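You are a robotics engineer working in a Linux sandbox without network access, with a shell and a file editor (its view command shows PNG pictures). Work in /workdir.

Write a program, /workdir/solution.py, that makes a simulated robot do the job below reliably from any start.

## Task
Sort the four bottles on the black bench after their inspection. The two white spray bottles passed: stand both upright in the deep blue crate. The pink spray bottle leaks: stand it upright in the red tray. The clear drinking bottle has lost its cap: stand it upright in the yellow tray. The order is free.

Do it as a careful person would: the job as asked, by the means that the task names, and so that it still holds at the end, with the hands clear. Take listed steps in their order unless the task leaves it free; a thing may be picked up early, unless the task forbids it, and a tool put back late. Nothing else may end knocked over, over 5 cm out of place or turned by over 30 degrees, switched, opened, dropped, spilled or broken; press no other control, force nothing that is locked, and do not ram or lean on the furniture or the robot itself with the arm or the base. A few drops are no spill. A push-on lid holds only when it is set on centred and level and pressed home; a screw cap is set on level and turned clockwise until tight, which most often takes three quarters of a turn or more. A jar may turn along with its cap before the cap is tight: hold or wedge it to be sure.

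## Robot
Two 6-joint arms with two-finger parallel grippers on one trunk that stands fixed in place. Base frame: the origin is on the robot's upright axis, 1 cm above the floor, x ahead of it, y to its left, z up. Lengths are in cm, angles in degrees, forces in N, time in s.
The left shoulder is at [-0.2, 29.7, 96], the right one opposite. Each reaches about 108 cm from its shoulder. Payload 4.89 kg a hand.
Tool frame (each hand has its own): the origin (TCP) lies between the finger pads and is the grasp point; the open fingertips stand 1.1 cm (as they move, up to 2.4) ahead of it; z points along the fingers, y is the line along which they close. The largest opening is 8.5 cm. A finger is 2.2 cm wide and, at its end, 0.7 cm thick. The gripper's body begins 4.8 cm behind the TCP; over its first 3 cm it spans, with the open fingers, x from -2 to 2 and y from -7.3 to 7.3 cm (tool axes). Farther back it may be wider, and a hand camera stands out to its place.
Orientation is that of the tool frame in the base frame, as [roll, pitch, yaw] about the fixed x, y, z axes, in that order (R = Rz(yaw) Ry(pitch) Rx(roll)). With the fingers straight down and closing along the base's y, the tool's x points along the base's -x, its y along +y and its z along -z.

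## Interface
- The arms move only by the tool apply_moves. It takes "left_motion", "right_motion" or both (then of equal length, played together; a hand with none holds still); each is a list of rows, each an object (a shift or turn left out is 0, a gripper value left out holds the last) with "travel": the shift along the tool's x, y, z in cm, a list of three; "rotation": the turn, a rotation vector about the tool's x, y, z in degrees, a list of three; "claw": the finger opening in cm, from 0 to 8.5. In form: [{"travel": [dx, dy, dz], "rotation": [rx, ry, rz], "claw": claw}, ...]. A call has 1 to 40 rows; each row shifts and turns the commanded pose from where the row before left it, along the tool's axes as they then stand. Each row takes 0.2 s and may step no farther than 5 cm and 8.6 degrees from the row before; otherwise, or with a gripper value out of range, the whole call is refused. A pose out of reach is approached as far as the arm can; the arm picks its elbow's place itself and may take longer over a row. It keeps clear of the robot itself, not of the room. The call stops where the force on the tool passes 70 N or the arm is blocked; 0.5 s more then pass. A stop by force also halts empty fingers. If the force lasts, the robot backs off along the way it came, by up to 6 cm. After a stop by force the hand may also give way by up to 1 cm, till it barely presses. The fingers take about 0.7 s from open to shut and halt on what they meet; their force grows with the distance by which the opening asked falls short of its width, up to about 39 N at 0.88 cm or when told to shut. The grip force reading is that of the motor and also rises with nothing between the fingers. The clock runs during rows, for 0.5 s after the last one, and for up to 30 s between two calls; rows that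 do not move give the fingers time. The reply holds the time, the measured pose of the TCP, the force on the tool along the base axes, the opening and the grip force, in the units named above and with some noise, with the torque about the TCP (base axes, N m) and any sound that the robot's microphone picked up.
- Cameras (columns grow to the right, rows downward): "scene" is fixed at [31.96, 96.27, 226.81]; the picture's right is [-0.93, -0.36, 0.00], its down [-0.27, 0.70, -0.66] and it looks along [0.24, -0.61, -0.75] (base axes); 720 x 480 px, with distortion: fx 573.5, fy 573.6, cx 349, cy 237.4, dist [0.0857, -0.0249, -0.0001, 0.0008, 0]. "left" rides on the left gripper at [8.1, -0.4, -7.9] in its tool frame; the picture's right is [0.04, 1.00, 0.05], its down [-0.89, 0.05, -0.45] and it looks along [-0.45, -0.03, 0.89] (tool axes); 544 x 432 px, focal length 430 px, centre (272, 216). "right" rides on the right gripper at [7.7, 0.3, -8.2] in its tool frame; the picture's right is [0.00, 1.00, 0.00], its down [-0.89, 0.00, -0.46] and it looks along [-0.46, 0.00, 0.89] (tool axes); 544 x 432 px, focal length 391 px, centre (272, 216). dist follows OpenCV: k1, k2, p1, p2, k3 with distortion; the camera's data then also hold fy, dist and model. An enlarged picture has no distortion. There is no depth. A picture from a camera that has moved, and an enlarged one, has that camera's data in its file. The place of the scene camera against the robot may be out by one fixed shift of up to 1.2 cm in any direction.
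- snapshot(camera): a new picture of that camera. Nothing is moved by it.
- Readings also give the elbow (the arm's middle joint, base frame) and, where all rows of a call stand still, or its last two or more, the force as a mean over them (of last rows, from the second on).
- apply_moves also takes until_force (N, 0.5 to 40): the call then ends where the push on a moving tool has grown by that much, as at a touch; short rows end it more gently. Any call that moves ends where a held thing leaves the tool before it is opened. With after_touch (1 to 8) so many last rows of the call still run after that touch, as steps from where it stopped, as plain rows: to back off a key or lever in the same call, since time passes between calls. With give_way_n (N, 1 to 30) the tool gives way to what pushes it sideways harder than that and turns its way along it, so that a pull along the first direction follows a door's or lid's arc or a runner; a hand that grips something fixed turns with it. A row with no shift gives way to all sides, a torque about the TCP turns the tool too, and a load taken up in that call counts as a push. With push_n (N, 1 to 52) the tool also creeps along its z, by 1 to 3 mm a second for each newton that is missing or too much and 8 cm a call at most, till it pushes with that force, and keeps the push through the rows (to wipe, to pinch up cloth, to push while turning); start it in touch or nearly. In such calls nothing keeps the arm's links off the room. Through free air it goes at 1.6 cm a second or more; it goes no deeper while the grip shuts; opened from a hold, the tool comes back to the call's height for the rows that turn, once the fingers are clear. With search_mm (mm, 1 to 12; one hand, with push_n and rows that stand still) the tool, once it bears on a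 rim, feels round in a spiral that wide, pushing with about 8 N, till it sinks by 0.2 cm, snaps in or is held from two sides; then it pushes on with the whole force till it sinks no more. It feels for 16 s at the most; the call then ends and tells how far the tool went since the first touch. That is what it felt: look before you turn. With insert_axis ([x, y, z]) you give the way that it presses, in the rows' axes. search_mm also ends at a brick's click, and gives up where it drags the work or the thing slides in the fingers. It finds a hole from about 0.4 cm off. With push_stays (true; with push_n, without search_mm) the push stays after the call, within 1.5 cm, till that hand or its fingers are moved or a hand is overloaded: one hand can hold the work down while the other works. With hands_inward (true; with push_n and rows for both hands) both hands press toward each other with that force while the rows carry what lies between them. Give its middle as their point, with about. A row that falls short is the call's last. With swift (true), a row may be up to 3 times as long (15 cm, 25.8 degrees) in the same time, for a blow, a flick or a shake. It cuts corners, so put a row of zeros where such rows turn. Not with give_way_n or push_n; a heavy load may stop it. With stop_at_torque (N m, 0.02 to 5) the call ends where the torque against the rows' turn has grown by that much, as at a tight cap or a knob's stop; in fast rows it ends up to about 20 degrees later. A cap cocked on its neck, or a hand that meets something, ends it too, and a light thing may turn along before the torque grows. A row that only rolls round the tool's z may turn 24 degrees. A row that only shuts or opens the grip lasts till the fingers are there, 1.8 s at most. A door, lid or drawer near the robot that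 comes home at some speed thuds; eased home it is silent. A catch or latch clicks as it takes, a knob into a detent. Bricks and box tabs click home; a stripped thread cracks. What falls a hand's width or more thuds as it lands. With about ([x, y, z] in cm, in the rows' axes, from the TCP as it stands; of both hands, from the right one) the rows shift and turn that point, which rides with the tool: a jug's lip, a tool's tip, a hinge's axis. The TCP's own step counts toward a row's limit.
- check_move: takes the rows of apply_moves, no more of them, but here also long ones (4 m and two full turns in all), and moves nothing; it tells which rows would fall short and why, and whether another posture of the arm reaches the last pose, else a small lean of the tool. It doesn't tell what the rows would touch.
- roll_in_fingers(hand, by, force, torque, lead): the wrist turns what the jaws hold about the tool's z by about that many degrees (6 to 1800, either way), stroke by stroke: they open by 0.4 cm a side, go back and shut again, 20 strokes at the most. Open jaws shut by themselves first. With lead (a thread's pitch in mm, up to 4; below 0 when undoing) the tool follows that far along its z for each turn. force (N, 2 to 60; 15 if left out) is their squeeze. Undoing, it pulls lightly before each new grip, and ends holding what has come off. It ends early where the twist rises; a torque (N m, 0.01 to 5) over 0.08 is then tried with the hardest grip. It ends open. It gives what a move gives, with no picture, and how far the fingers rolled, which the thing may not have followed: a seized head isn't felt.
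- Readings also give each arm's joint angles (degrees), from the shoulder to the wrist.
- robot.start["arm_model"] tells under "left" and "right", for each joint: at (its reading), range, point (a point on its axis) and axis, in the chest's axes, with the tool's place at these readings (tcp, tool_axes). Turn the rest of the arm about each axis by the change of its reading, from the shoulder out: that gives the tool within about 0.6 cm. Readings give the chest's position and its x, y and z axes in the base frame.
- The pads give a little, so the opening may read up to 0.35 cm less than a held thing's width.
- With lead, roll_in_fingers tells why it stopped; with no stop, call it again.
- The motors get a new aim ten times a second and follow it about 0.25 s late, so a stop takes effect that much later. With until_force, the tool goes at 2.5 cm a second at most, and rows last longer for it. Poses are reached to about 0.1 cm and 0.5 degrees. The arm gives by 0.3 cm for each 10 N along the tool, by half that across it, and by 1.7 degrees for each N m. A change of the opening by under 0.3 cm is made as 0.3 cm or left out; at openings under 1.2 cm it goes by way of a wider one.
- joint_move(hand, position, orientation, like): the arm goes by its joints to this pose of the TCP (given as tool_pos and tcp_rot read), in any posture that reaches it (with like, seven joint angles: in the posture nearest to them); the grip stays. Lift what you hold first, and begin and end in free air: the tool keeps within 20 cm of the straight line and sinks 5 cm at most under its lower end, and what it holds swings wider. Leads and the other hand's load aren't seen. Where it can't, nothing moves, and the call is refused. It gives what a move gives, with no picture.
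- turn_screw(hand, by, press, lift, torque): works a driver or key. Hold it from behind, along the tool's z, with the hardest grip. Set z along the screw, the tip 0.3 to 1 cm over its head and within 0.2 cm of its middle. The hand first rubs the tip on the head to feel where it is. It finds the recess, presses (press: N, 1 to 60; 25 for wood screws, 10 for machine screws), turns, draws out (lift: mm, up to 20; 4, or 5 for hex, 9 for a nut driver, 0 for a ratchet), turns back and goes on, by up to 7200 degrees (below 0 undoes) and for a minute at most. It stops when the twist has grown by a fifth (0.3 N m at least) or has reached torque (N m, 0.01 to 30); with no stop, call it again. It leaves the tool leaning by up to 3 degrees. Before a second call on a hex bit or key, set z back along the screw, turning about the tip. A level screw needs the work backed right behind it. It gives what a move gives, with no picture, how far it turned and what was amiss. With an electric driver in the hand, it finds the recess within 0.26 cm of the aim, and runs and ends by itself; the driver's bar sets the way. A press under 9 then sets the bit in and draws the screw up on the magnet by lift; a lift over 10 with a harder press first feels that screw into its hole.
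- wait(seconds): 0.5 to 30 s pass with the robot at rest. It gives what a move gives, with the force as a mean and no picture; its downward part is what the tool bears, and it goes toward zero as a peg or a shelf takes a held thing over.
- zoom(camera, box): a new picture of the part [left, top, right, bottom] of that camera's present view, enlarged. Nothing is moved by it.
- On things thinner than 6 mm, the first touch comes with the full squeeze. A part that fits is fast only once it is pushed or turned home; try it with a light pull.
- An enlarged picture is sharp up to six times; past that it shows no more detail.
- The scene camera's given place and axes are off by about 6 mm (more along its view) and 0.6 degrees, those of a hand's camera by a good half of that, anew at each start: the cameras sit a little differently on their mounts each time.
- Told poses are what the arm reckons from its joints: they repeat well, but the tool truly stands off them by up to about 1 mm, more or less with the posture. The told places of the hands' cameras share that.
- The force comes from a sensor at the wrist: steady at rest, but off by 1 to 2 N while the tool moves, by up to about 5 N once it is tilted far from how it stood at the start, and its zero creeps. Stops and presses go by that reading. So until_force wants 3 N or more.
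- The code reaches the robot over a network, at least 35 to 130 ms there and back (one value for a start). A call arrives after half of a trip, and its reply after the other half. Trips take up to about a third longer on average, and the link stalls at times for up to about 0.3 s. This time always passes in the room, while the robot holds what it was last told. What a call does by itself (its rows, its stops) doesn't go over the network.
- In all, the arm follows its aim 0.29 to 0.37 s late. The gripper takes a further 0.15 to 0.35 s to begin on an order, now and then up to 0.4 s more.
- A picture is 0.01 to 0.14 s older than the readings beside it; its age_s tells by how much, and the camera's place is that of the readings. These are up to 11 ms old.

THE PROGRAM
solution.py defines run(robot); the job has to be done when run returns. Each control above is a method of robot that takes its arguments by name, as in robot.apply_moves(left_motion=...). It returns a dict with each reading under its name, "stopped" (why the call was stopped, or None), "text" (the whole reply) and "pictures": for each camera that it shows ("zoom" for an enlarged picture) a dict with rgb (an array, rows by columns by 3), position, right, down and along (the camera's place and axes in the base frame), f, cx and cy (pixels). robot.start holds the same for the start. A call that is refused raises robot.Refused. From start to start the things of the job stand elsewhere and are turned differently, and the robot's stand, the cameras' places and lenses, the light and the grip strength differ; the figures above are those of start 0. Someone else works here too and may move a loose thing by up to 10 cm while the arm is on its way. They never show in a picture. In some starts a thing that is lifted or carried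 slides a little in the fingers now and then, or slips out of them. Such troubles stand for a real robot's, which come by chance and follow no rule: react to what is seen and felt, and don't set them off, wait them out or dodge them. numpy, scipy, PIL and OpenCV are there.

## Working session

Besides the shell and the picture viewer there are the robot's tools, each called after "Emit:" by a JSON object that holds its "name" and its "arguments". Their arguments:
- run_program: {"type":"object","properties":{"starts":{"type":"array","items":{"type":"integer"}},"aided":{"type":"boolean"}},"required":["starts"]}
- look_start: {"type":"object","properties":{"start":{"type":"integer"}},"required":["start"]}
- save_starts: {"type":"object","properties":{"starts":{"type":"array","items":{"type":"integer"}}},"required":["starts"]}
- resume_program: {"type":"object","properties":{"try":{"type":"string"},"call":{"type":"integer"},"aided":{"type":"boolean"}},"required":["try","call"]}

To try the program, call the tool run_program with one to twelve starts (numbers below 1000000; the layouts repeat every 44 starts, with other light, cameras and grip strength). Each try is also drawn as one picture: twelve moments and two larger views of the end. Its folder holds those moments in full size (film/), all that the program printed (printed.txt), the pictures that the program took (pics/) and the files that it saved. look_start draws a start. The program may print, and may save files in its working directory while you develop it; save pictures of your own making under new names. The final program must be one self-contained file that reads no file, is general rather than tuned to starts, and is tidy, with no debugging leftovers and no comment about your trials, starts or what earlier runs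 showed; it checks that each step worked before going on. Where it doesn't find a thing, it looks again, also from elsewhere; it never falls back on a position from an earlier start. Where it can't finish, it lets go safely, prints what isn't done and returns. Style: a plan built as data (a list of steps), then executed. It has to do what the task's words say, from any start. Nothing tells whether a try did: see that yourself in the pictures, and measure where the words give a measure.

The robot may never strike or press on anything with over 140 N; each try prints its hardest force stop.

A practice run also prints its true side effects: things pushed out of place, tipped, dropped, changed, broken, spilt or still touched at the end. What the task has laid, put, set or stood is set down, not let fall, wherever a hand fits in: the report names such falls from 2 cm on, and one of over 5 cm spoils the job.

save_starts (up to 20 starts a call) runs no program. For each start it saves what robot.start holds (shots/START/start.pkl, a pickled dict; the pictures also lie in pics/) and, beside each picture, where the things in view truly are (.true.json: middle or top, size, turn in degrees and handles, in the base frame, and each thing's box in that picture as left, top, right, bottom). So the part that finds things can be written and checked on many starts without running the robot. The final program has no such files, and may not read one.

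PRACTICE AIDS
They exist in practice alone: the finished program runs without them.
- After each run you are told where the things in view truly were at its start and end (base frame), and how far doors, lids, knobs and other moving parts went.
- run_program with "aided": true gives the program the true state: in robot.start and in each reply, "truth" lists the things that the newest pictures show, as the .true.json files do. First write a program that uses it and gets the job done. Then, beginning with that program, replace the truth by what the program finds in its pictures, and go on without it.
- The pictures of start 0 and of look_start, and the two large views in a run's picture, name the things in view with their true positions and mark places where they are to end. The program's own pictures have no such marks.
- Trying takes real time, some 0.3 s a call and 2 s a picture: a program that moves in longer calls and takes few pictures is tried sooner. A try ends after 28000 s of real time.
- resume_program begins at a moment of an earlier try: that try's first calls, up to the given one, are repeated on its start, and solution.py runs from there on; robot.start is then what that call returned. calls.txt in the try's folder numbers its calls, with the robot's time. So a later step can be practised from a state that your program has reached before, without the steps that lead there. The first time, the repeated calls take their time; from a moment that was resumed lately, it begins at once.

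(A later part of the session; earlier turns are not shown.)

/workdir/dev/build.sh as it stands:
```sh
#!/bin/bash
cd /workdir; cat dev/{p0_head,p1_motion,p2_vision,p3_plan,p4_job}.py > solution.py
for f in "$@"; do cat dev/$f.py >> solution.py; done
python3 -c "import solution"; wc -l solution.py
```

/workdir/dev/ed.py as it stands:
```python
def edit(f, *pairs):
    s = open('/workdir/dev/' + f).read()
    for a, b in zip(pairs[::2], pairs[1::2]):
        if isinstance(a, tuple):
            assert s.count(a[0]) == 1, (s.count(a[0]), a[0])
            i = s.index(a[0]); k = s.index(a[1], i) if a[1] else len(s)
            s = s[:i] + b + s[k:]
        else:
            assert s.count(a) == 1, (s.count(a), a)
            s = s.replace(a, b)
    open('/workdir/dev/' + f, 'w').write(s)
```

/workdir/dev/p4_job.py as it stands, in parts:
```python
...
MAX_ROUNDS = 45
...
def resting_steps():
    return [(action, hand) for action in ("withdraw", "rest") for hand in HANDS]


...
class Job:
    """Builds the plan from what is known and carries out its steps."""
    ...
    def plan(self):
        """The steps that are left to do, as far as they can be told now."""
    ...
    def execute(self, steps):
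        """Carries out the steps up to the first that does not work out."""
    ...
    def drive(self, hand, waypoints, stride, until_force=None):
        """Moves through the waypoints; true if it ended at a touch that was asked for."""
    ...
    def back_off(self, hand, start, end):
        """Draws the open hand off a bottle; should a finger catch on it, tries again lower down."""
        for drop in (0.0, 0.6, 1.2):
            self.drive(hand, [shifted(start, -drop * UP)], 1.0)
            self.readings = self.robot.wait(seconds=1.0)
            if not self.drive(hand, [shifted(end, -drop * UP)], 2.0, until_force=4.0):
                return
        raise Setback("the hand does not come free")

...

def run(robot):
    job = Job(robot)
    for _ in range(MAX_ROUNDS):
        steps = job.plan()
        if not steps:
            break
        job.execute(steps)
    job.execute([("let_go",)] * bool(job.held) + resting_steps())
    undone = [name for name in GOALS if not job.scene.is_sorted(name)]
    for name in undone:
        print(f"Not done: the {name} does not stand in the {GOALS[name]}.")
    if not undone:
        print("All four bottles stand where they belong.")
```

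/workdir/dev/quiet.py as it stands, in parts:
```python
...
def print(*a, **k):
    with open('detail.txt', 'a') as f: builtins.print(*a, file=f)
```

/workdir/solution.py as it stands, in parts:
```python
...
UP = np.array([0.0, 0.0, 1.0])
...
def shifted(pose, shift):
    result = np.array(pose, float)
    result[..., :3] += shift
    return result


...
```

```bash
cd /workdir; python3 - <<'EOF'
exec(open('/workdir/dev/ed.py').read())
edit('p4_job.py',
'''            self.drive(hand, [shifted(start, -drop * UP)], 1.0)
''','''            self.drive(hand, [shifted(start, -drop * UP)], 1.0, until_force=15.0)
''',
('''def run(robot):''','''    undone ='''),'''def run(robot):
    job = Job(robot)
    try:
        for steps in islice(iter(job.plan, []), MAX_ROUNDS):
            job.execute(steps)
    except Exception as error:    # whatever went wrong, the hands have to end empty and clear
        print(f"Cannot go on: {error!r}")
    job.execute([("let_go",)] if job.held else [])
    job.execute(resting_steps())
''')
edit('p4_job.py','''        for steps in islice(iter(job.plan, []), MAX_ROUNDS):
            job.execute(steps)
''','''        for _ in range(MAX_ROUNDS):
            steps = job.plan()
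            if not steps:
                break
            job.execute(steps)
''')
EOF
dev/build.sh; awk 'length>120{print FILENAME": "FNR": "$0}' solution.py; python3 -m pyflakes solution.py 2>&1 | head; python3 - <<'EOF'
import re,ast
s=open('/workdir/solution.py').read()
names=set(re.findall(r'def (\w+)',s))|set(re.findall(r'\b([A-Z][A-Z_]+)\b',s))
print([n for n in names if len(re.findall(r'\b'+n+r'\b',s))<2])
EOF
sed -n '/^def survey_steps/,/    # Moving and looking/p' dev/p4_job.py; dev/build.sh hook
```

```text
1866 solution.py
python3.13: No module named pyflakes
['INTER_LINEAR', 'TCP', 'MORPH_GRADIENT']
def survey_steps(arms, offset):
    steps = [("withdraw", hand) for hand in HANDS]
    for hand in HANDS:
        steps.append(("rest", other_hand(hand)))
        steps += [("view_from", hand, arms[hand].around(outward + offset, *rest)) for outward, *rest in SWEEPS[hand]]
        steps.append(("view_scene",))
    return steps + [("survey",)]


def viewing_steps(viewpoints):
    return [step for hand, pose in sorted(viewpoints, key=lambda viewpoint: viewpoint[0])
            for step in (("rest", other_hand(hand)), ("view_from", hand, pose))]


def search_steps(name, viewpoints):
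    return [("withdraw", hand) for hand in HANDS] + viewing_steps(viewpoints) + [("view_scene",), ("search", name)]


def taking_steps(move):
    return [("rest", other_hand(move.hand)), ("approach", move), ("grip", move)]


def if_it_may_swivel(action, move):
    return [(action, move)] if move.bottle != CLEAR and not move.end_lean else []


def leaving_steps(move):
    return [("set_down", move), *if_it_may_swivel("straighten", move), ("release", move), ("confirm", move)]


def sorting_steps(moves):
    return [step for move in moves
            for step in taking_steps(move) + [("lift", move), ("carry", move)] + leaving_steps(move)]


def righting_steps(move, hoisted):
    steps = [*taking_steps(move), ("swing", move), *if_it_may_swivel("align", move)]
    return steps if hoisted else steps + leaving_steps(move)


def dragging_steps(move):
    return [("rest", other_hand(move.hand)), ("touch", move), ("drag", move)]


def resting_steps():
    return [(action, hand) for action in ("withdraw", "rest") for hand in HANDS]


# ---------------------------------------------------------------- execution

class Job:
    """Builds the plan from what is known and carries out its steps."""

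    def __init__(self, robot):
        self.robot, self.readings = robot, robot.start
        self.arms = {hand: Arm(hand, robot.start) for hand in HANDS}
        self.rests = {hand: self.arms[hand].around(*REST) for hand in HANDS}
        self.scene = Scene(np.array(robot.start["chest position"]))
        self.views = []       # pictures gathered for the next survey or search
        self.surveys = 0
        self.searched = set()
        self.failures = []
        self.held = None      # the move whose bottle is in a hand
        self.hitches = 0      # setbacks since it was taken
        self.inspected = False

    def planner(self):
        berths = [block(last.foot, last.yaw, (*(last.size[:2] / 2 + 10), last.size[2]), 2)
                  for last in self.scene.strayed.values()]
        return Planner(self.arms, self.rests, self.scene.bench, self.scene.things, berths, self.failures)

    def plan(self):
        """The steps that are left to do, as far as they can be told now."""
        things = self.scene.things
        if self.held:
            if self.hitches < 3 and not things[self.held.bottle].fallen:
                move = self.planner().put_away(self.held, self.pose(self.held.hand))
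                if move:
                    return [("carry", move)] + leaving_steps(move)
            return [("let_go",)]
        for name, last in self.scene.strayed.items():
            if name not in self.searched:
                return search_steps(name, self.viewpoints(last.foot, 3))
        if self.scene.missing() and self.surveys < len(SURVEY_OFFSETS):
            return survey_steps(self.arms, SURVEY_OFFSETS[self.surveys])
        left = [name for name in GOALS if name in things and not self.scene.is_sorted(name)]
        for name in (name for name in left if things[name].fallen):
            move = self.planner().righting(name)
            if move:
                return righting_steps(move, move.spot[2] >= self.scene.bench.height + HOIST)
        moves = self.planner().sorting([name for name in left if GOALS[name] in things and not things[name].fallen])
        if moves:
            return sorting_steps(moves)
        for name in (name for name in left if things[name].lean > 80.0):
            move = self.planner().dragging(name)
            if move:
                return dragging_steps(move)
        if self.inspected:
            return []
        viewpoints = [viewpoint for name in CONTAINERS if name in things
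                      for viewpoint in self.viewpoints(things[name].foot, 1)]
        return viewing_steps(viewpoints) + resting_steps() + [("view_scene",), ("inspect",)]

    def execute(self, steps):
        """Carries out the steps up to the first that does not work out."""
        self.views = []
        for action, *arguments in steps:
            try:
                getattr(self, action)(*arguments)
            except (Setback, self.robot.Refused) as trouble:
                print(f"Setback in step '{action}': {trouble}")
                self.failures += [move for move in arguments if isinstance(move, Move)]
                self.hitches += 1
                return

    # Moving and looking
1918 solution.py
```

Emit:
{"name": "run_program", "arguments": {"starts": [101,106,107,108,109,110,111,112,113,114,115,116]}}

```text
start 101: the program ran to its end; ended at 419 s after 184 calls; force stops 0; side effects: none; picture: runs/029_start101/film.png
truly, at the start (base frame, cm): spray bottle middle [45.9, 36.0, 110.6], turned -67.0 degrees; parts tray middle [39.7, 54.4, 99.9], turned 58.0 degrees; spray bottle middle [81.3, 38.1, 110.6], turned 27.0 degrees; grey tote middle [43.4, 95.9, 105.9], turned 123.0 degrees; spray bottle middle [63.2, 39.0, 110.6], turned -109.0 degrees; water bottle middle [75.8, 82.0, 107.8], turned 72.0 degrees; parts tray middle [97.7, 29.9, 99.9], turned 25.0 degrees; spray bottle trigger middle [44.4, 39.3, 119.6], turned to -0.0 degrees (shut 0.0, open 20.0); third spray bottle trigger middle [64.4, 42.5, 119.6], turned to -0.0 degrees (shut 0.0, open 20.0)
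truly, at the end (base frame, cm): spray bottle middle [40.1, 53.6, 111.0], turned -158.0 degrees; parts tray middle [39.7, 54.4, 99.9], turned 58.0 degrees; spray bottle middle [49.5, 85.4, 111.0], turned 60.0 degrees; grey tote middle [43.4, 95.9, 105.9], turned 123.0 degrees; spray bottle middle [48.3, 98.8, 111.0], turned -65.0 degrees; water bottle middle [95.9, 29.0, 108.2], turned -20.0 degrees; parts tray middle [97.7, 29.9, 99.9], turned 25.0 degrees; spray bottle trigger middle [43.5, 55.0, 120.0], turned to -0.0 degrees (shut 0.0, open 20.0); second spray bottle trigger middle [47.6, 82.2, 120.0], turned to -0.0 degrees (shut 0.0, open 20.0)
truly, parts that move: spray bottle trigger turns from 0 (shut) to 20 (open) degrees: -0 at the start, -0 to -0 on the way, -0 at the end; third spray bottle trigger turns from 0 (shut) to 20 (open) degrees: -0 at the start, -0 to -0 on the way, -0 at the end; second spray bottle trigger turns from 0 (shut) to 20 (open) degrees: -0 at the start, -0 to -0 on the way, -0 at the end
Setback in step 'approach': stopped in row 2 (left hand): the arm was blocked (upper arm on something outside); the commanded pose is now the measured one
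Setback in step 'approach': stopped in row 2 (left hand): the arm was blocked; the commanded pose is now the measured one
Setback in step 'approach': stopped in row 6 (left hand): the arm was blocked (upper arm on something outside); the commanded pose is now the measured one
Setback in step 'approach': stopped in row 2 (left hand): the arm was blocked (upper arm on something outside); the commanded pose is now the measured one
Setback in step 'approach': the yellow tray did not stay in place
All four bottles stand where they belong.

start 106: the program ran to its end; ended at 359 s after 174 calls; force stops 0; side effects: none; picture: runs/029_start106/film.png
truly, at the start (base frame, cm): spray bottle middle [62.4, -22.0, 110.6], turned 54.0 degrees; parts tray middle [83.5, -34.5, 99.9], turned 96.0 degrees; spray bottle middle [77.1, -6.1, 110.6], turned -30.0 degrees; grey tote middle [64.0, 41.0, 106.4], turned -159.0 degrees; spray bottle middle [42.8, -18.4, 110.6], turned 14.0 degrees; water bottle middle [97.6, 10.0, 107.8], turned 17.0 degrees; parts tray middle [51.0, 1.5, 99.9], turned 107.0 degrees; third spray bottle trigger middle [39.3, -19.3, 119.6], turned to -0.0 degrees (shut 0.0, open 20.0); spray bottle trigger middle [60.2, -25.0, 119.6], turned to -0.0 degrees (shut 0.0, open 20.0); second spray bottle trigger middle [73.9, -4.2, 119.6], turned to -0.0 degrees (shut 0.0, open 20.0)
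truly, at the end (base frame, cm): spray bottle middle [83.3, -34.6, 111.0], turned 60.0 degrees; parts tray middle [83.5, -34.5, 99.9], turned 96.0 degrees; spray bottle middle [60.3, 33.0, 111.0], turned -134.0 degrees; grey tote middle [64.0, 41.0, 106.4], turned -159.0 degrees; spray bottle middle [72.1, 37.1, 111.0], turned 44.0 degrees; water bottle middle [52.0, -0.2, 108.2], turned 2.0 degrees; parts tray middle [51.0, 1.5, 99.9], turned 107.0 degrees; second spray bottle trigger middle [62.9, 35.7, 120.1], turned to -0.0 degrees (shut 0.0, open 20.0); tool holder middle [40.6, -57.5, 105.0], turned -45.0 degrees
truly, parts that move: third spray bottle trigger turns from 0 (shut) to 20 (open) degrees: -0 at the start, -0 to -0 on the way, -0 at the end; spray bottle trigger turns from 0 (shut) to 20 (open) degrees: -0 at the start, -0 to -0 on the way, -0 at the end; second spray bottle trigger turns from 0 (shut) to 20 (open) degrees: -0 at the start, -0 to -0 on the way, -0 at the end
All four bottles stand where they belong.

start 107: the program ran to its end; ended at 421 s after 204 calls; force stops 0; side effects: none; picture: runs/029_start107/film.png
truly, at the start (base frame, cm): spray bottle middle [44.7, -29.0, 110.6], turned -72.0 degrees; parts tray middle [77.7, -41.5, 99.9], turned -25.0 degrees; spray bottle middle [77.5, -5.2, 110.6], turned 33.0 degrees; grey tote middle [68.1, 39.7, 106.0], turned -10.0 degrees; spray bottle middle [73.2, 13.9, 110.6], turned -13.0 degrees; water bottle middle [88.0, 12.9, 107.8], turned 137.0 degrees; parts tray middle [53.1, 14.0, 99.9], turned 8.0 degrees; spray bottle trigger middle [43.6, -25.5, 119.7], turned to -0.0 degrees (shut 0.0, open 20.0); third spray bottle trigger middle [69.6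, 14.7, 119.7], turned to -0.0 degrees (shut 0.0, open 20.0); second spray bottle trigger middle [74.4, -7.2, 119.7], turned to -0.0 degrees (shut 0.0, open 20.0)
truly, at the end (base frame, cm): spray bottle middle [77.2, -41.3, 111.0], turned -15.0 degrees; parts tray middle [77.7, -41.5, 99.9], turned -25.0 degrees; spray bottle middle [67.8, 39.6, 111.0], turned 49.0 degrees; grey tote middle [68.1, 39.7, 106.0], turned -10.0 degrees; spray bottle middle [80.0, 38.4, 111.0], turned -124.0 degrees; water bottle middle [55.4, 14.4, 108.2], turned 154.0 degrees; parts tray middle [53.1, 14.0, 99.9], turned 8.0 degrees; second spray bottle trigger middle [65.5, 36.8, 120.1], turned to -0.0 degrees (shut 0.0, open 20.0)
truly, parts that move: spray bottle trigger turns from 0 (shut) to 20 (open) degrees: -0 at the start, -0 to -0 on the way, -0 at the end; third spray bottle trigger turns from 0 (shut) to 20 (open) degrees: -0 at the start, -0 to -0 on the way, -0 at the end; second spray bottle trigger turns from 0 (shut) to 20 (open) degrees: -0 at the start, -0 to -0 on the way, -0 at the end
Setback in step 'lift': the clear drinking bottle slipped out of the fingers
All four bottles stand where they belong.

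start 108: the program ran to its end; ended at 352 s after 164 calls; force stops 0; side effects: none; picture: runs/029_start108/film.png
truly, at the start (base frame, cm): spray bottle middle [54.6, -26.9, 110.7], turned -178.0 degrees; parts tray middle [82.2, -32.7, 100.0], turned 158.0 degrees; spray bottle middle [64.4, -1.1, 110.7], turned -64.0 degrees; grey tote middle [74.1, 36.4, 106.0], turned 3.0 degrees; spray bottle middle [46.9, -9.4, 110.7], turned -89.0 degrees; water bottle middle [92.6, 12.9, 107.9], turned 71.0 degrees; parts tray middle [47.0, 7.3, 100.0], turned -170.0 degrees; third spray bottle trigger middle [46.8, -5.7, 119.8], turned to -0.0 degrees (shut 0.0, open 20.0); spray bottle trigger middle [58.2, -26.8, 119.8], turned to -0.0 degrees (shut 0.0, open 20.0); second spray bottle trigger middle [62.8, 2.2, 119.8], turned to -0.0 degrees (shut 0.0, open 20.0)
truly, at the end (base frame, cm): spray bottle middle [82.3, -32.8, 111.1], turned 150.0 degrees; parts tray middle [82.2, -32.7, 100.0], turned 158.0 degrees; spray bottle middle [73.5, 36.9, 111.1], turned -123.0 degrees; grey tote middle [74.1, 36.4, 106.0], turned 3.0 degrees; spray bottle middle [85.8, 37.3, 111.1], turned -115.0 degrees; water bottle middle [45.3, 7.4, 108.3], turned 33.0 degrees; parts tray middle [47.0, 7.3, 100.0], turned -170.0 degrees
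truly, parts that move: third spray bottle trigger turns from 0 (shut) to 20 (open) degrees: -0 at the start, -0 to -0 on the way, -0 at the end; spray bottle trigger turns from 0 (shut) to 20 (open) degrees: -0 at the start, -0 to -0 on the way, -0 at the end; second spray bottle trigger turns from 0 (shut) to 20 (open) degrees: -0 at the start, -0 to -0 on the way, -0 at the end
All four bottles stand where they belong.

start 109: the program ran to its end; ended at 420 s after 199 calls; force stops 0; side effects: none; picture: runs/029_start109/film.png
truly, at the start (base frame, cm): spray bottle middle [60.3, -16.2, 111.0], turned -166.0 degrees; parts tray middle [54.9, 2.0, 100.2], turned -6.0 degrees; spray bottle middle [62.2, -45.6, 111.0], turned 101.0 degrees; grey tote middle [53.1, 37.1, 106.2], turned 83.0 degrees; spray bottle middle [73.1, 1.3, 111.0], turned 13.0 degrees; water bottle middle [75.0, -25.1, 108.1], turned -25.0 degrees; parts tray middle [85.1, -61.3, 100.2], turned -52.0 degrees; spray bottle trigger middle [63.9, -15.4, 120.0], turned to -0.0 degrees (shut 0.0, open 20.0); second spray bottle trigger middle [62.9, -49.2, 120.0], turned to -0.0 degrees (shut 0.0, open 20.0); tool holder middle [48.9, -52.9, 105.1], turned -67.0 degrees; third spray bottle trigger middle [69.6, 0.5, 120.0], turned to -0.0 degrees (shut 0.0, open 20.0); tool holder middle [49.5, -62.6, 105.3], turned -139.0 degrees
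truly, at the end (base frame, cm): spray bottle middle [55.0, 2.0, 111.4], turned 165.0 degrees; parts tray middle [54.9, 2.0, 100.2], turned -6.0 degrees; spray bottle middle [60.0, 42.5, 111.4], turned 58.0 degrees; grey tote middle [53.1, 37.1, 106.2], turned 83.0 degrees; spray bottle middle [52.0, 30.6, 111.4], turned 16.0 degrees; water bottle middle [83.7, -59.8, 108.5], turned -53.0 degrees; parts tray middle [85.1, -61.3, 100.2], turned -52.0 degrees; second spray bottle trigger middle [58.0, 39.4, 120.4], turned to -0.0 degrees (shut 0.0, open 20.0); third spray bottle trigger middle [48.4, 29.6, 120.4], turned to -0.0 degrees (shut 0.0, open 20.0)
truly, parts that move: spray bottle trigger turns from 0 (shut) to 20 (open) degrees: -0 at the start, -0 to -0 on the way, -0 at the end; second spray bottle trigger turns from 0 (shut) to 20 (open) degrees: -0 at the start, -0 to -0 on the way, -0 at the end; third spray bottle trigger turns from 0 (shut) to 20 (open) degrees: -0 at the start, -0 to -0 on the way, -0 at the end
Setback in step 'approach': the blue crate did not stay in place
Setback in step 'approach': the blue crate did not stay in place
All four bottles stand where they belong.

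start 110: the program ran to its end; ended at 429 s after 196 calls; force stops 0; side effects: none; picture: runs/029_start110/film.png
truly, at the start (base frame, cm): spray bottle middle [45.8, 1.2, 111.9], turned -173.0 degrees; parts tray middle [93.2, -20.6, 101.1], turned -13.0 degrees; spray bottle middle [72.2, -3.4, 111.9], turned 124.0 degrees; grey tote middle [81.6, 43.7, 106.8], turned 176.0 degrees; spray bottle middle [49.8, -11.2, 111.9], turned -123.0 degrees; water bottle middle [97.6, 2.4, 109.0], turned 16.0 degrees; parts tray middle [51.4, 15.5, 101.1], turned 3.0 degrees; third spray bottle trigger middle [51.8, -8.1, 120.9], turned to -0.0 degrees (shut 0.0, open 20.0); spray bottle trigger middle [49.4, 1.6, 120.9], turned to -0.0 degrees (shut 0.0, open 20.0); second spray bottle trigger middle [74.3, -6.5, 120.9], turned to -0.0 degrees (shut 0.0, open 20.0)
truly, at the end (base frame, cm): spray bottle middle [93.7, -20.3, 112.3], turned 157.0 degrees; parts tray middle [93.2, -20.6, 101.1], turned -13.0 degrees; spray bottle middle [81.4, 43.4, 112.3], turned 62.0 degrees; grey tote middle [81.6, 43.7, 106.8], turned 176.0 degrees; spray bottle middle [92.9, 43.1, 112.3], turned -122.0 degrees; water bottle middle [53.4, 15.7, 109.4], turned 1.0 degrees; parts tray middle [51.4, 15.5, 101.1], turned 3.0 degrees
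truly, parts that move: third spray bottle trigger turns from 0 (shut) to 20 (open) degrees: -0 at the start, -0 to -0 on the way, -0 at the end; spray bottle trigger turns from 0 (shut) to 20 (open) degrees: -0 at the start, -0 to -0 on the way, -0 at the end; second spray bottle trigger turns from 0 (shut) to 20 (open) degrees: -0 at the start, -0 to -0 on the way, -0 at the end
Setback in step 'approach': the pink spray bottle did not stay in place
All four bottles stand where they belong.

start 111: the program ran to its end; ended at 408 s after 202 calls; force stops 0; side effects: none; picture: runs/029_start111/film.png
truly, at the start (base frame, cm): spray bottle middle [61.6, -33.2, 110.9], turned 122.0 degrees; parts tray middle [98.8, -50.6, 100.2], turned 67.0 degrees; spray bottle middle [77.7, -31.1, 110.9], turned -107.0 degrees; grey tote middle [82.9, 35.0, 106.6], turned 2.0 degrees; spray bottle middle [81.4, -13.4, 110.9], turned -10.0 degrees; water bottle middle [95.7, -20.8, 108.1], turned -110.0 degrees; parts tray middle [68.0, 7.8, 100.2], turned 9.0 degrees; spray bottle trigger middle [63.6, -36.3, 120.0], turned to -0.0 degrees (shut 0.0, open 20.0)
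truly, at the end (base frame, cm): spray bottle middle [98.4, -49.8, 111.3], turned 66.0 degrees; parts tray middle [98.8, -50.6, 100.2], turned 67.0 degrees; spray bottle middle [90.4, 27.9, 111.4], turned -131.0 degrees; grey tote middle [82.9, 35.0, 106.6], turned 2.0 degrees; spray bottle middle [76.0, 27.2, 111.4], turned -154.0 degrees; water bottle middle [65.6, 7.5, 108.5], turned -82.0 degrees; parts tray middle [68.0, 7.8, 100.2], turned 9.0 degrees
truly, parts that move: spray bottle trigger turns from 0 (shut) to 20 (open) degrees: -0 at the start, -0 to -0 on the way, -0 at the end; third spray bottle trigger turns from 0 (shut) to 20 (open) degrees: -0 at the start, -0 to -0 on the way, -0 at the end; second spray bottle trigger turns from 0 (shut) to 20 (open) degrees: -0 at the start, -0 to -0 on the way, -0 at the end
Setback in step 'confirm': the white spray bottle with the teal collar is not where it should be
All four bottles stand where they belong.

start 112: the program ran to its end; ended at 439 s after 202 calls; force stops 0; side effects: none; picture: runs/029_start112/film.png
truly, at the start (base frame, cm): spray bottle middle [69.0, -29.4, 111.7], turned 171.0 degrees; parts tray middle [93.7, -43.7, 101.0], turned -80.0 degrees; spray bottle middle [69.0, -41.3, 111.7], turned -130.0 degrees; grey tote middle [81.2, 10.4, 107.8], turned -2.0 degrees; spray bottle middle [59.6, -60.0, 111.7], turned 6.0 degrees; water bottle middle [99.1, -19.6, 108.9], turned 134.0 degrees; parts tray middle [49.2, -9.7, 101.0], turned -87.0 degrees; third spray bottle trigger middle [56.0, -60.4, 120.7], turned to -0.0 degrees (shut 0.0, open 20.0)
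truly, at the end (base frame, cm): spray bottle middle [93.5, -44.1, 112.1], turned 90.0 degrees; parts tray middle [93.7, -43.7, 101.0], turned -80.0 degrees; spray bottle middle [80.9, 5.0, 112.1], turned -120.0 degrees; grey tote middle [81.2, 10.4, 107.8], turned -2.0 degrees; spray bottle middle [86.2, 16.6, 112.1], turned -108.0 degrees; water bottle middle [49.1, -11.6, 109.3], turned 149.0 degrees; parts tray middle [49.2, -9.7, 101.0], turned -87.0 degrees
truly, parts that move: third spray bottle trigger turns from 0 (shut) to 20 (open) degrees: -0 at the start, -0 to -0 on the way, -0 at the end; second spray bottle trigger turns from 0 (shut) to 20 (open) degrees: -0 at the start, -0 to -0 on the way, -0 at the end; spray bottle trigger turns from 0 (shut) to 20 (open) degrees: -0 at the start, -0 to -0 on the way, -0 at the end
Setback in step 'lift': the clear drinking bottle slipped out of the fingers
All four bottles stand where they belong.

start 113: the program ran to its end; ended at 339 s after 159 calls; force stops 0; side effects: none; picture: runs/029_start113/film.png
truly, at the start (base frame, cm): spray bottle middle [62.6, -13.8, 110.8], turned -174.0 degrees; parts tray middle [78.6, -52.2, 100.0], turned -9.0 degrees; spray bottle middle [63.5, -2.0, 110.8], turned 18.0 degrees; grey tote middle [88.2, 28.4, 106.5], turned -3.0 degrees; spray bottle middle [55.0, -38.9, 110.8], turned -110.0 degrees; water bottle middle [92.5, -1.6, 107.9], turned -11.0 degrees; parts tray middle [54.4, 15.1, 100.0], turned -2.0 degrees; second spray bottle trigger middle [60.0, -3.1, 119.8], turned to -0.0 degrees (shut 0.0, open 20.0); third spray bottle trigger middle [56.2, -35.4, 119.8], turned to -0.0 degrees (shut 0.0, open 20.0); spray bottle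 trigger middle [66.2, -13.4, 119.8], turned to -0.0 degrees (shut 0.0, open 20.0); tool holder middle [40.4, -37.6, 104.9], turned -48.0 degrees
truly, at the end (base frame, cm): spray bottle middle [80.4, -52.9, 111.2], turned 47.0 degrees; parts tray middle [78.6, -52.2, 100.0], turned -9.0 degrees; spray bottle middle [87.9, 33.8, 111.2], turned 76.0 degrees; grey tote middle [88.2, 28.4, 106.5], turned -3.0 degrees; spray bottle middle [82.2, 23.5, 111.2], turned -152.0 degrees; water bottle middle [56.4, 14.9, 108.3], turned 18.0 degrees; parts tray middle [54.4, 15.1, 100.0], turned -2.0 degrees; tool holder middle [38.9, -64.6, 105.5], turned -109.0 degrees
truly, parts that move: second spray bottle trigger turns from 0 (shut) to 20 (open) degrees: -0 at the start, -0 to -0 on the way, -0 at the end; third spray bottle trigger turns from 0 (shut) to 20 (open) degrees: -0 at the start, -0 to -0 on the way, -0 at the end; spray bottle trigger turns from 0 (shut) to 20 (open) degrees: -0 at the start, -0 to -0 on the way, -0 at the end
All four bottles stand where they belong.

start 114: the program ran to its end; ended at 308 s after 137 calls; force stops 0; side effects: none; picture: runs/029_start114/film.png
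truly, at the start (base frame, cm): spray bottle middle [47.2, -19.7, 112.1], turned 155.0 degrees; parts tray middle [71.6, 18.3, 101.4], turned 105.0 degrees; spray bottle middle [45.0, -8.8, 112.1], turned 145.0 degrees; grey tote middle [81.2, 55.7, 108.0], turned -90.0 degrees; spray bottle middle [61.3, 0.1, 112.1], turned -92.0 degrees; water bottle middle [95.2, -5.5, 109.3], turned 16.0 degrees; parts tray middle [88.1, -35.7, 101.4], turned -2.0 degrees; second spray bottle trigger middle [48.0, -10.9, 121.2], turned to -0.0 degrees (shut 0.0, open 20.0); spray bottle trigger middle [50.5, -21.2, 121.2], turned to -0.0 degrees (shut 0.0, open 20.0); third spray bottle trigger middle [61.4, 3.7, 121.2], turned to -0.0 degrees (shut 0.0, open 20.0); tool holder middle [53.1, -30.5, 106.3], turned -105.0 degrees
truly, at the end (base frame, cm): spray bottle middle [71.3, 18.1, 112.5], turned 106.0 degrees; parts tray middle [71.6, 18.3, 101.4], turned 105.0 degrees; spray bottle middle [88.0, 44.9, 112.6], turned -115.0 degrees; grey tote middle [81.2, 55.7, 108.0], turned -90.0 degrees; spray bottle middle [80.5, 62.7, 112.6], turned -34.0 degrees; water bottle middle [90.4, -35.8, 109.7], turned -14.0 degrees; parts tray middle [88.1, -35.7, 101.4], turned -2.0 degrees; tool holder middle [44.1, -50.4, 106.7], turned -121.0 degrees; tool holder middle [49.4, -59.4, 106.9], turned -50.0 degrees
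truly, parts that move: second spray bottle trigger turns from 0 (shut) to 20 (open) degrees: -0 at the start, -0 to -0 on the way, -0 at the end; spray bottle trigger turns from 0 (shut) to 20 (open) degrees: -0 at the start, -0 to -0 on the way, -0 at the end; third spray bottle trigger turns from 0 (shut) to 20 (open) degrees: -0 at the start, -0 to -0 on the way, -0 at the end
All four bottles stand where they belong.

start 115: the program ran to its end; ended at 322 s after 149 calls; force stops 0; side effects: none; picture: runs/029_start115/film.png
truly, at the start (base frame, cm): spray bottle middle [48.4, -38.9, 110.9], turned 48.0 degrees; parts tray middle [88.0, -32.5, 100.2], turned 112.0 degrees; spray bottle middle [51.7, -19.1, 110.9], turned -160.0 degrees; grey tote middle [85.5, 31.9, 106.2], turned -7.0 degrees; spray bottle middle [76.2, 8.8, 110.9], turned -120.0 degrees; water bottle middle [73.9, -3.5, 108.1], turned 63.0 degrees; parts tray middle [51.2, 8.8, 100.2], turned -164.0 degrees; second spray bottle trigger middle [55.2, -17.9, 119.9], turned to -0.0 degrees (shut 0.0, open 20.0); spray bottle trigger middle [46.0, -41.6, 119.9], turned to -0.0 degrees (shut 0.0, open 20.0)
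truly, at the end (base frame, cm): spray bottle middle [88.8, -32.0, 111.3], turned 129.0 degrees; parts tray middle [88.0, -32.5, 100.2], turned 112.0 degrees; spray bottle middle [77.2, 26.2, 111.3], turned -165.0 degrees; grey tote middle [85.5, 31.9, 106.2], turned -7.0 degrees; spray bottle middle [92.7, 31.4, 111.3], turned -108.0 degrees; water bottle middle [53.2, 9.3, 108.5], turned 61.0 degrees; parts tray middle [51.2, 8.8, 100.2], turned -164.0 degrees
truly, parts that move: second spray bottle trigger turns from 0 (shut) to 20 (open) degrees: -0 at the start, -0 to -0 on the way, -0 at the end; spray bottle trigger turns from 0 (shut) to 20 (open) degrees: -0 at the start, -0 to -0 on the way, -0 at the end; third spray bottle trigger turns from 0 (shut) to 20 (open) degrees: -0 at the start, -0 to -0 on the way, -0 at the end
All four bottles stand where they belong.

start 116: the program ran to its end; ended at 385 s after 177 calls; force stops 0; side effects: none; picture: runs/029_start116/film.png
truly, at the start (base frame, cm): spray bottle middle [89.3, -19.4, 111.8], turned 19.0 degrees; parts tray middle [89.8, -37.9, 101.1], turned -9.0 degrees; spray bottle middle [66.0, -1.4, 111.8], turned 31.0 degrees; grey tote middle [80.8, 41.5, 107.3], turned 93.0 degrees; spray bottle middle [69.7, -11.9, 111.8], turned 139.0 degrees; water bottle middle [87.7, 8.0, 109.0], turned 129.0 degrees; parts tray middle [50.4, 35.2, 101.1], turned 7.0 degrees; second spray bottle trigger middle [62.9, -3.3, 120.9], turned to -0.0 degrees (shut 0.0, open 20.0); third spray bottle trigger middle [72.5, -14.3, 120.9], turned to -0.0 degrees (shut 0.0, open 20.0)
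truly, at the end (base frame, cm): spray bottle middle [90.0, -38.0, 112.2], turned 148.0 degrees; parts tray middle [89.8, -37.9, 101.1], turned -9.0 degrees; spray bottle middle [80.3, 36.2, 112.2], turned 30.0 degrees; grey tote middle [80.8, 41.5, 107.3], turned 93.0 degrees; spray bottle middle [86.5, 47.8, 112.2], turned 126.0 degrees; water bottle middle [52.3, 35.4, 109.4], turned 117.0 degrees; parts tray middle [50.4, 35.2, 101.1], turned 7.0 degrees
truly, parts that move: second spray bottle trigger turns from 0 (shut) to 20 (open) degrees: -0 at the start, -0 to -0 on the way, -0 at the end; third spray bottle trigger turns from 0 (shut) to 20 (open) degrees: -0 at the start, -0 to -0 on the way, -0 at the end; spray bottle trigger turns from 0 (shut) to 20 (open) degrees: -0 at the start, -0 to -0 on the way, -0 at the end
All four bottles stand where they belong.
```

```bash
cd /workdir; ls runs | tail -20; cat dev/det.sh; grep -n "blocked" -B6 -A3 runs/029_start101/detail.txt | cut -c1-400 | head -120
```

```text
026_start91
027_start97
028_start12
028_start2
028_start4
028_start6
028_start7
028_start9
029_start101
029_start106
029_start107
029_start108
029_start109
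029_start110
029_start111
029_start112
029_start113
029_start114
029_start115
029_start116
#!/bin/bash
# compact trace
sed -E 's/ F \[[^,]*,[^,]*, ([^]]*)\]/ F\1/; s/ pic / p/; s/ gap / g/; s/array//g; s/ cpu [0-9.]+//; s/missing //; s/ lean 0.0//; s/white spray bottle with the //; s/  +/ /g' $1/detail.txt | grep -v '^ release' | awk '/^ /{printf "|%s", $0; next}{printf "\n%s", $0}END{print ""}' | sed -E 's/\| (approach|confirm) ([0-9]+)\.[0-9] (p[0-9]+)[^|]*/|\1 \2 \3/g; s/\| (grip|lift|carry|set_down|swing) [0-9.]+ p[0-9]+/|\1/g'
```

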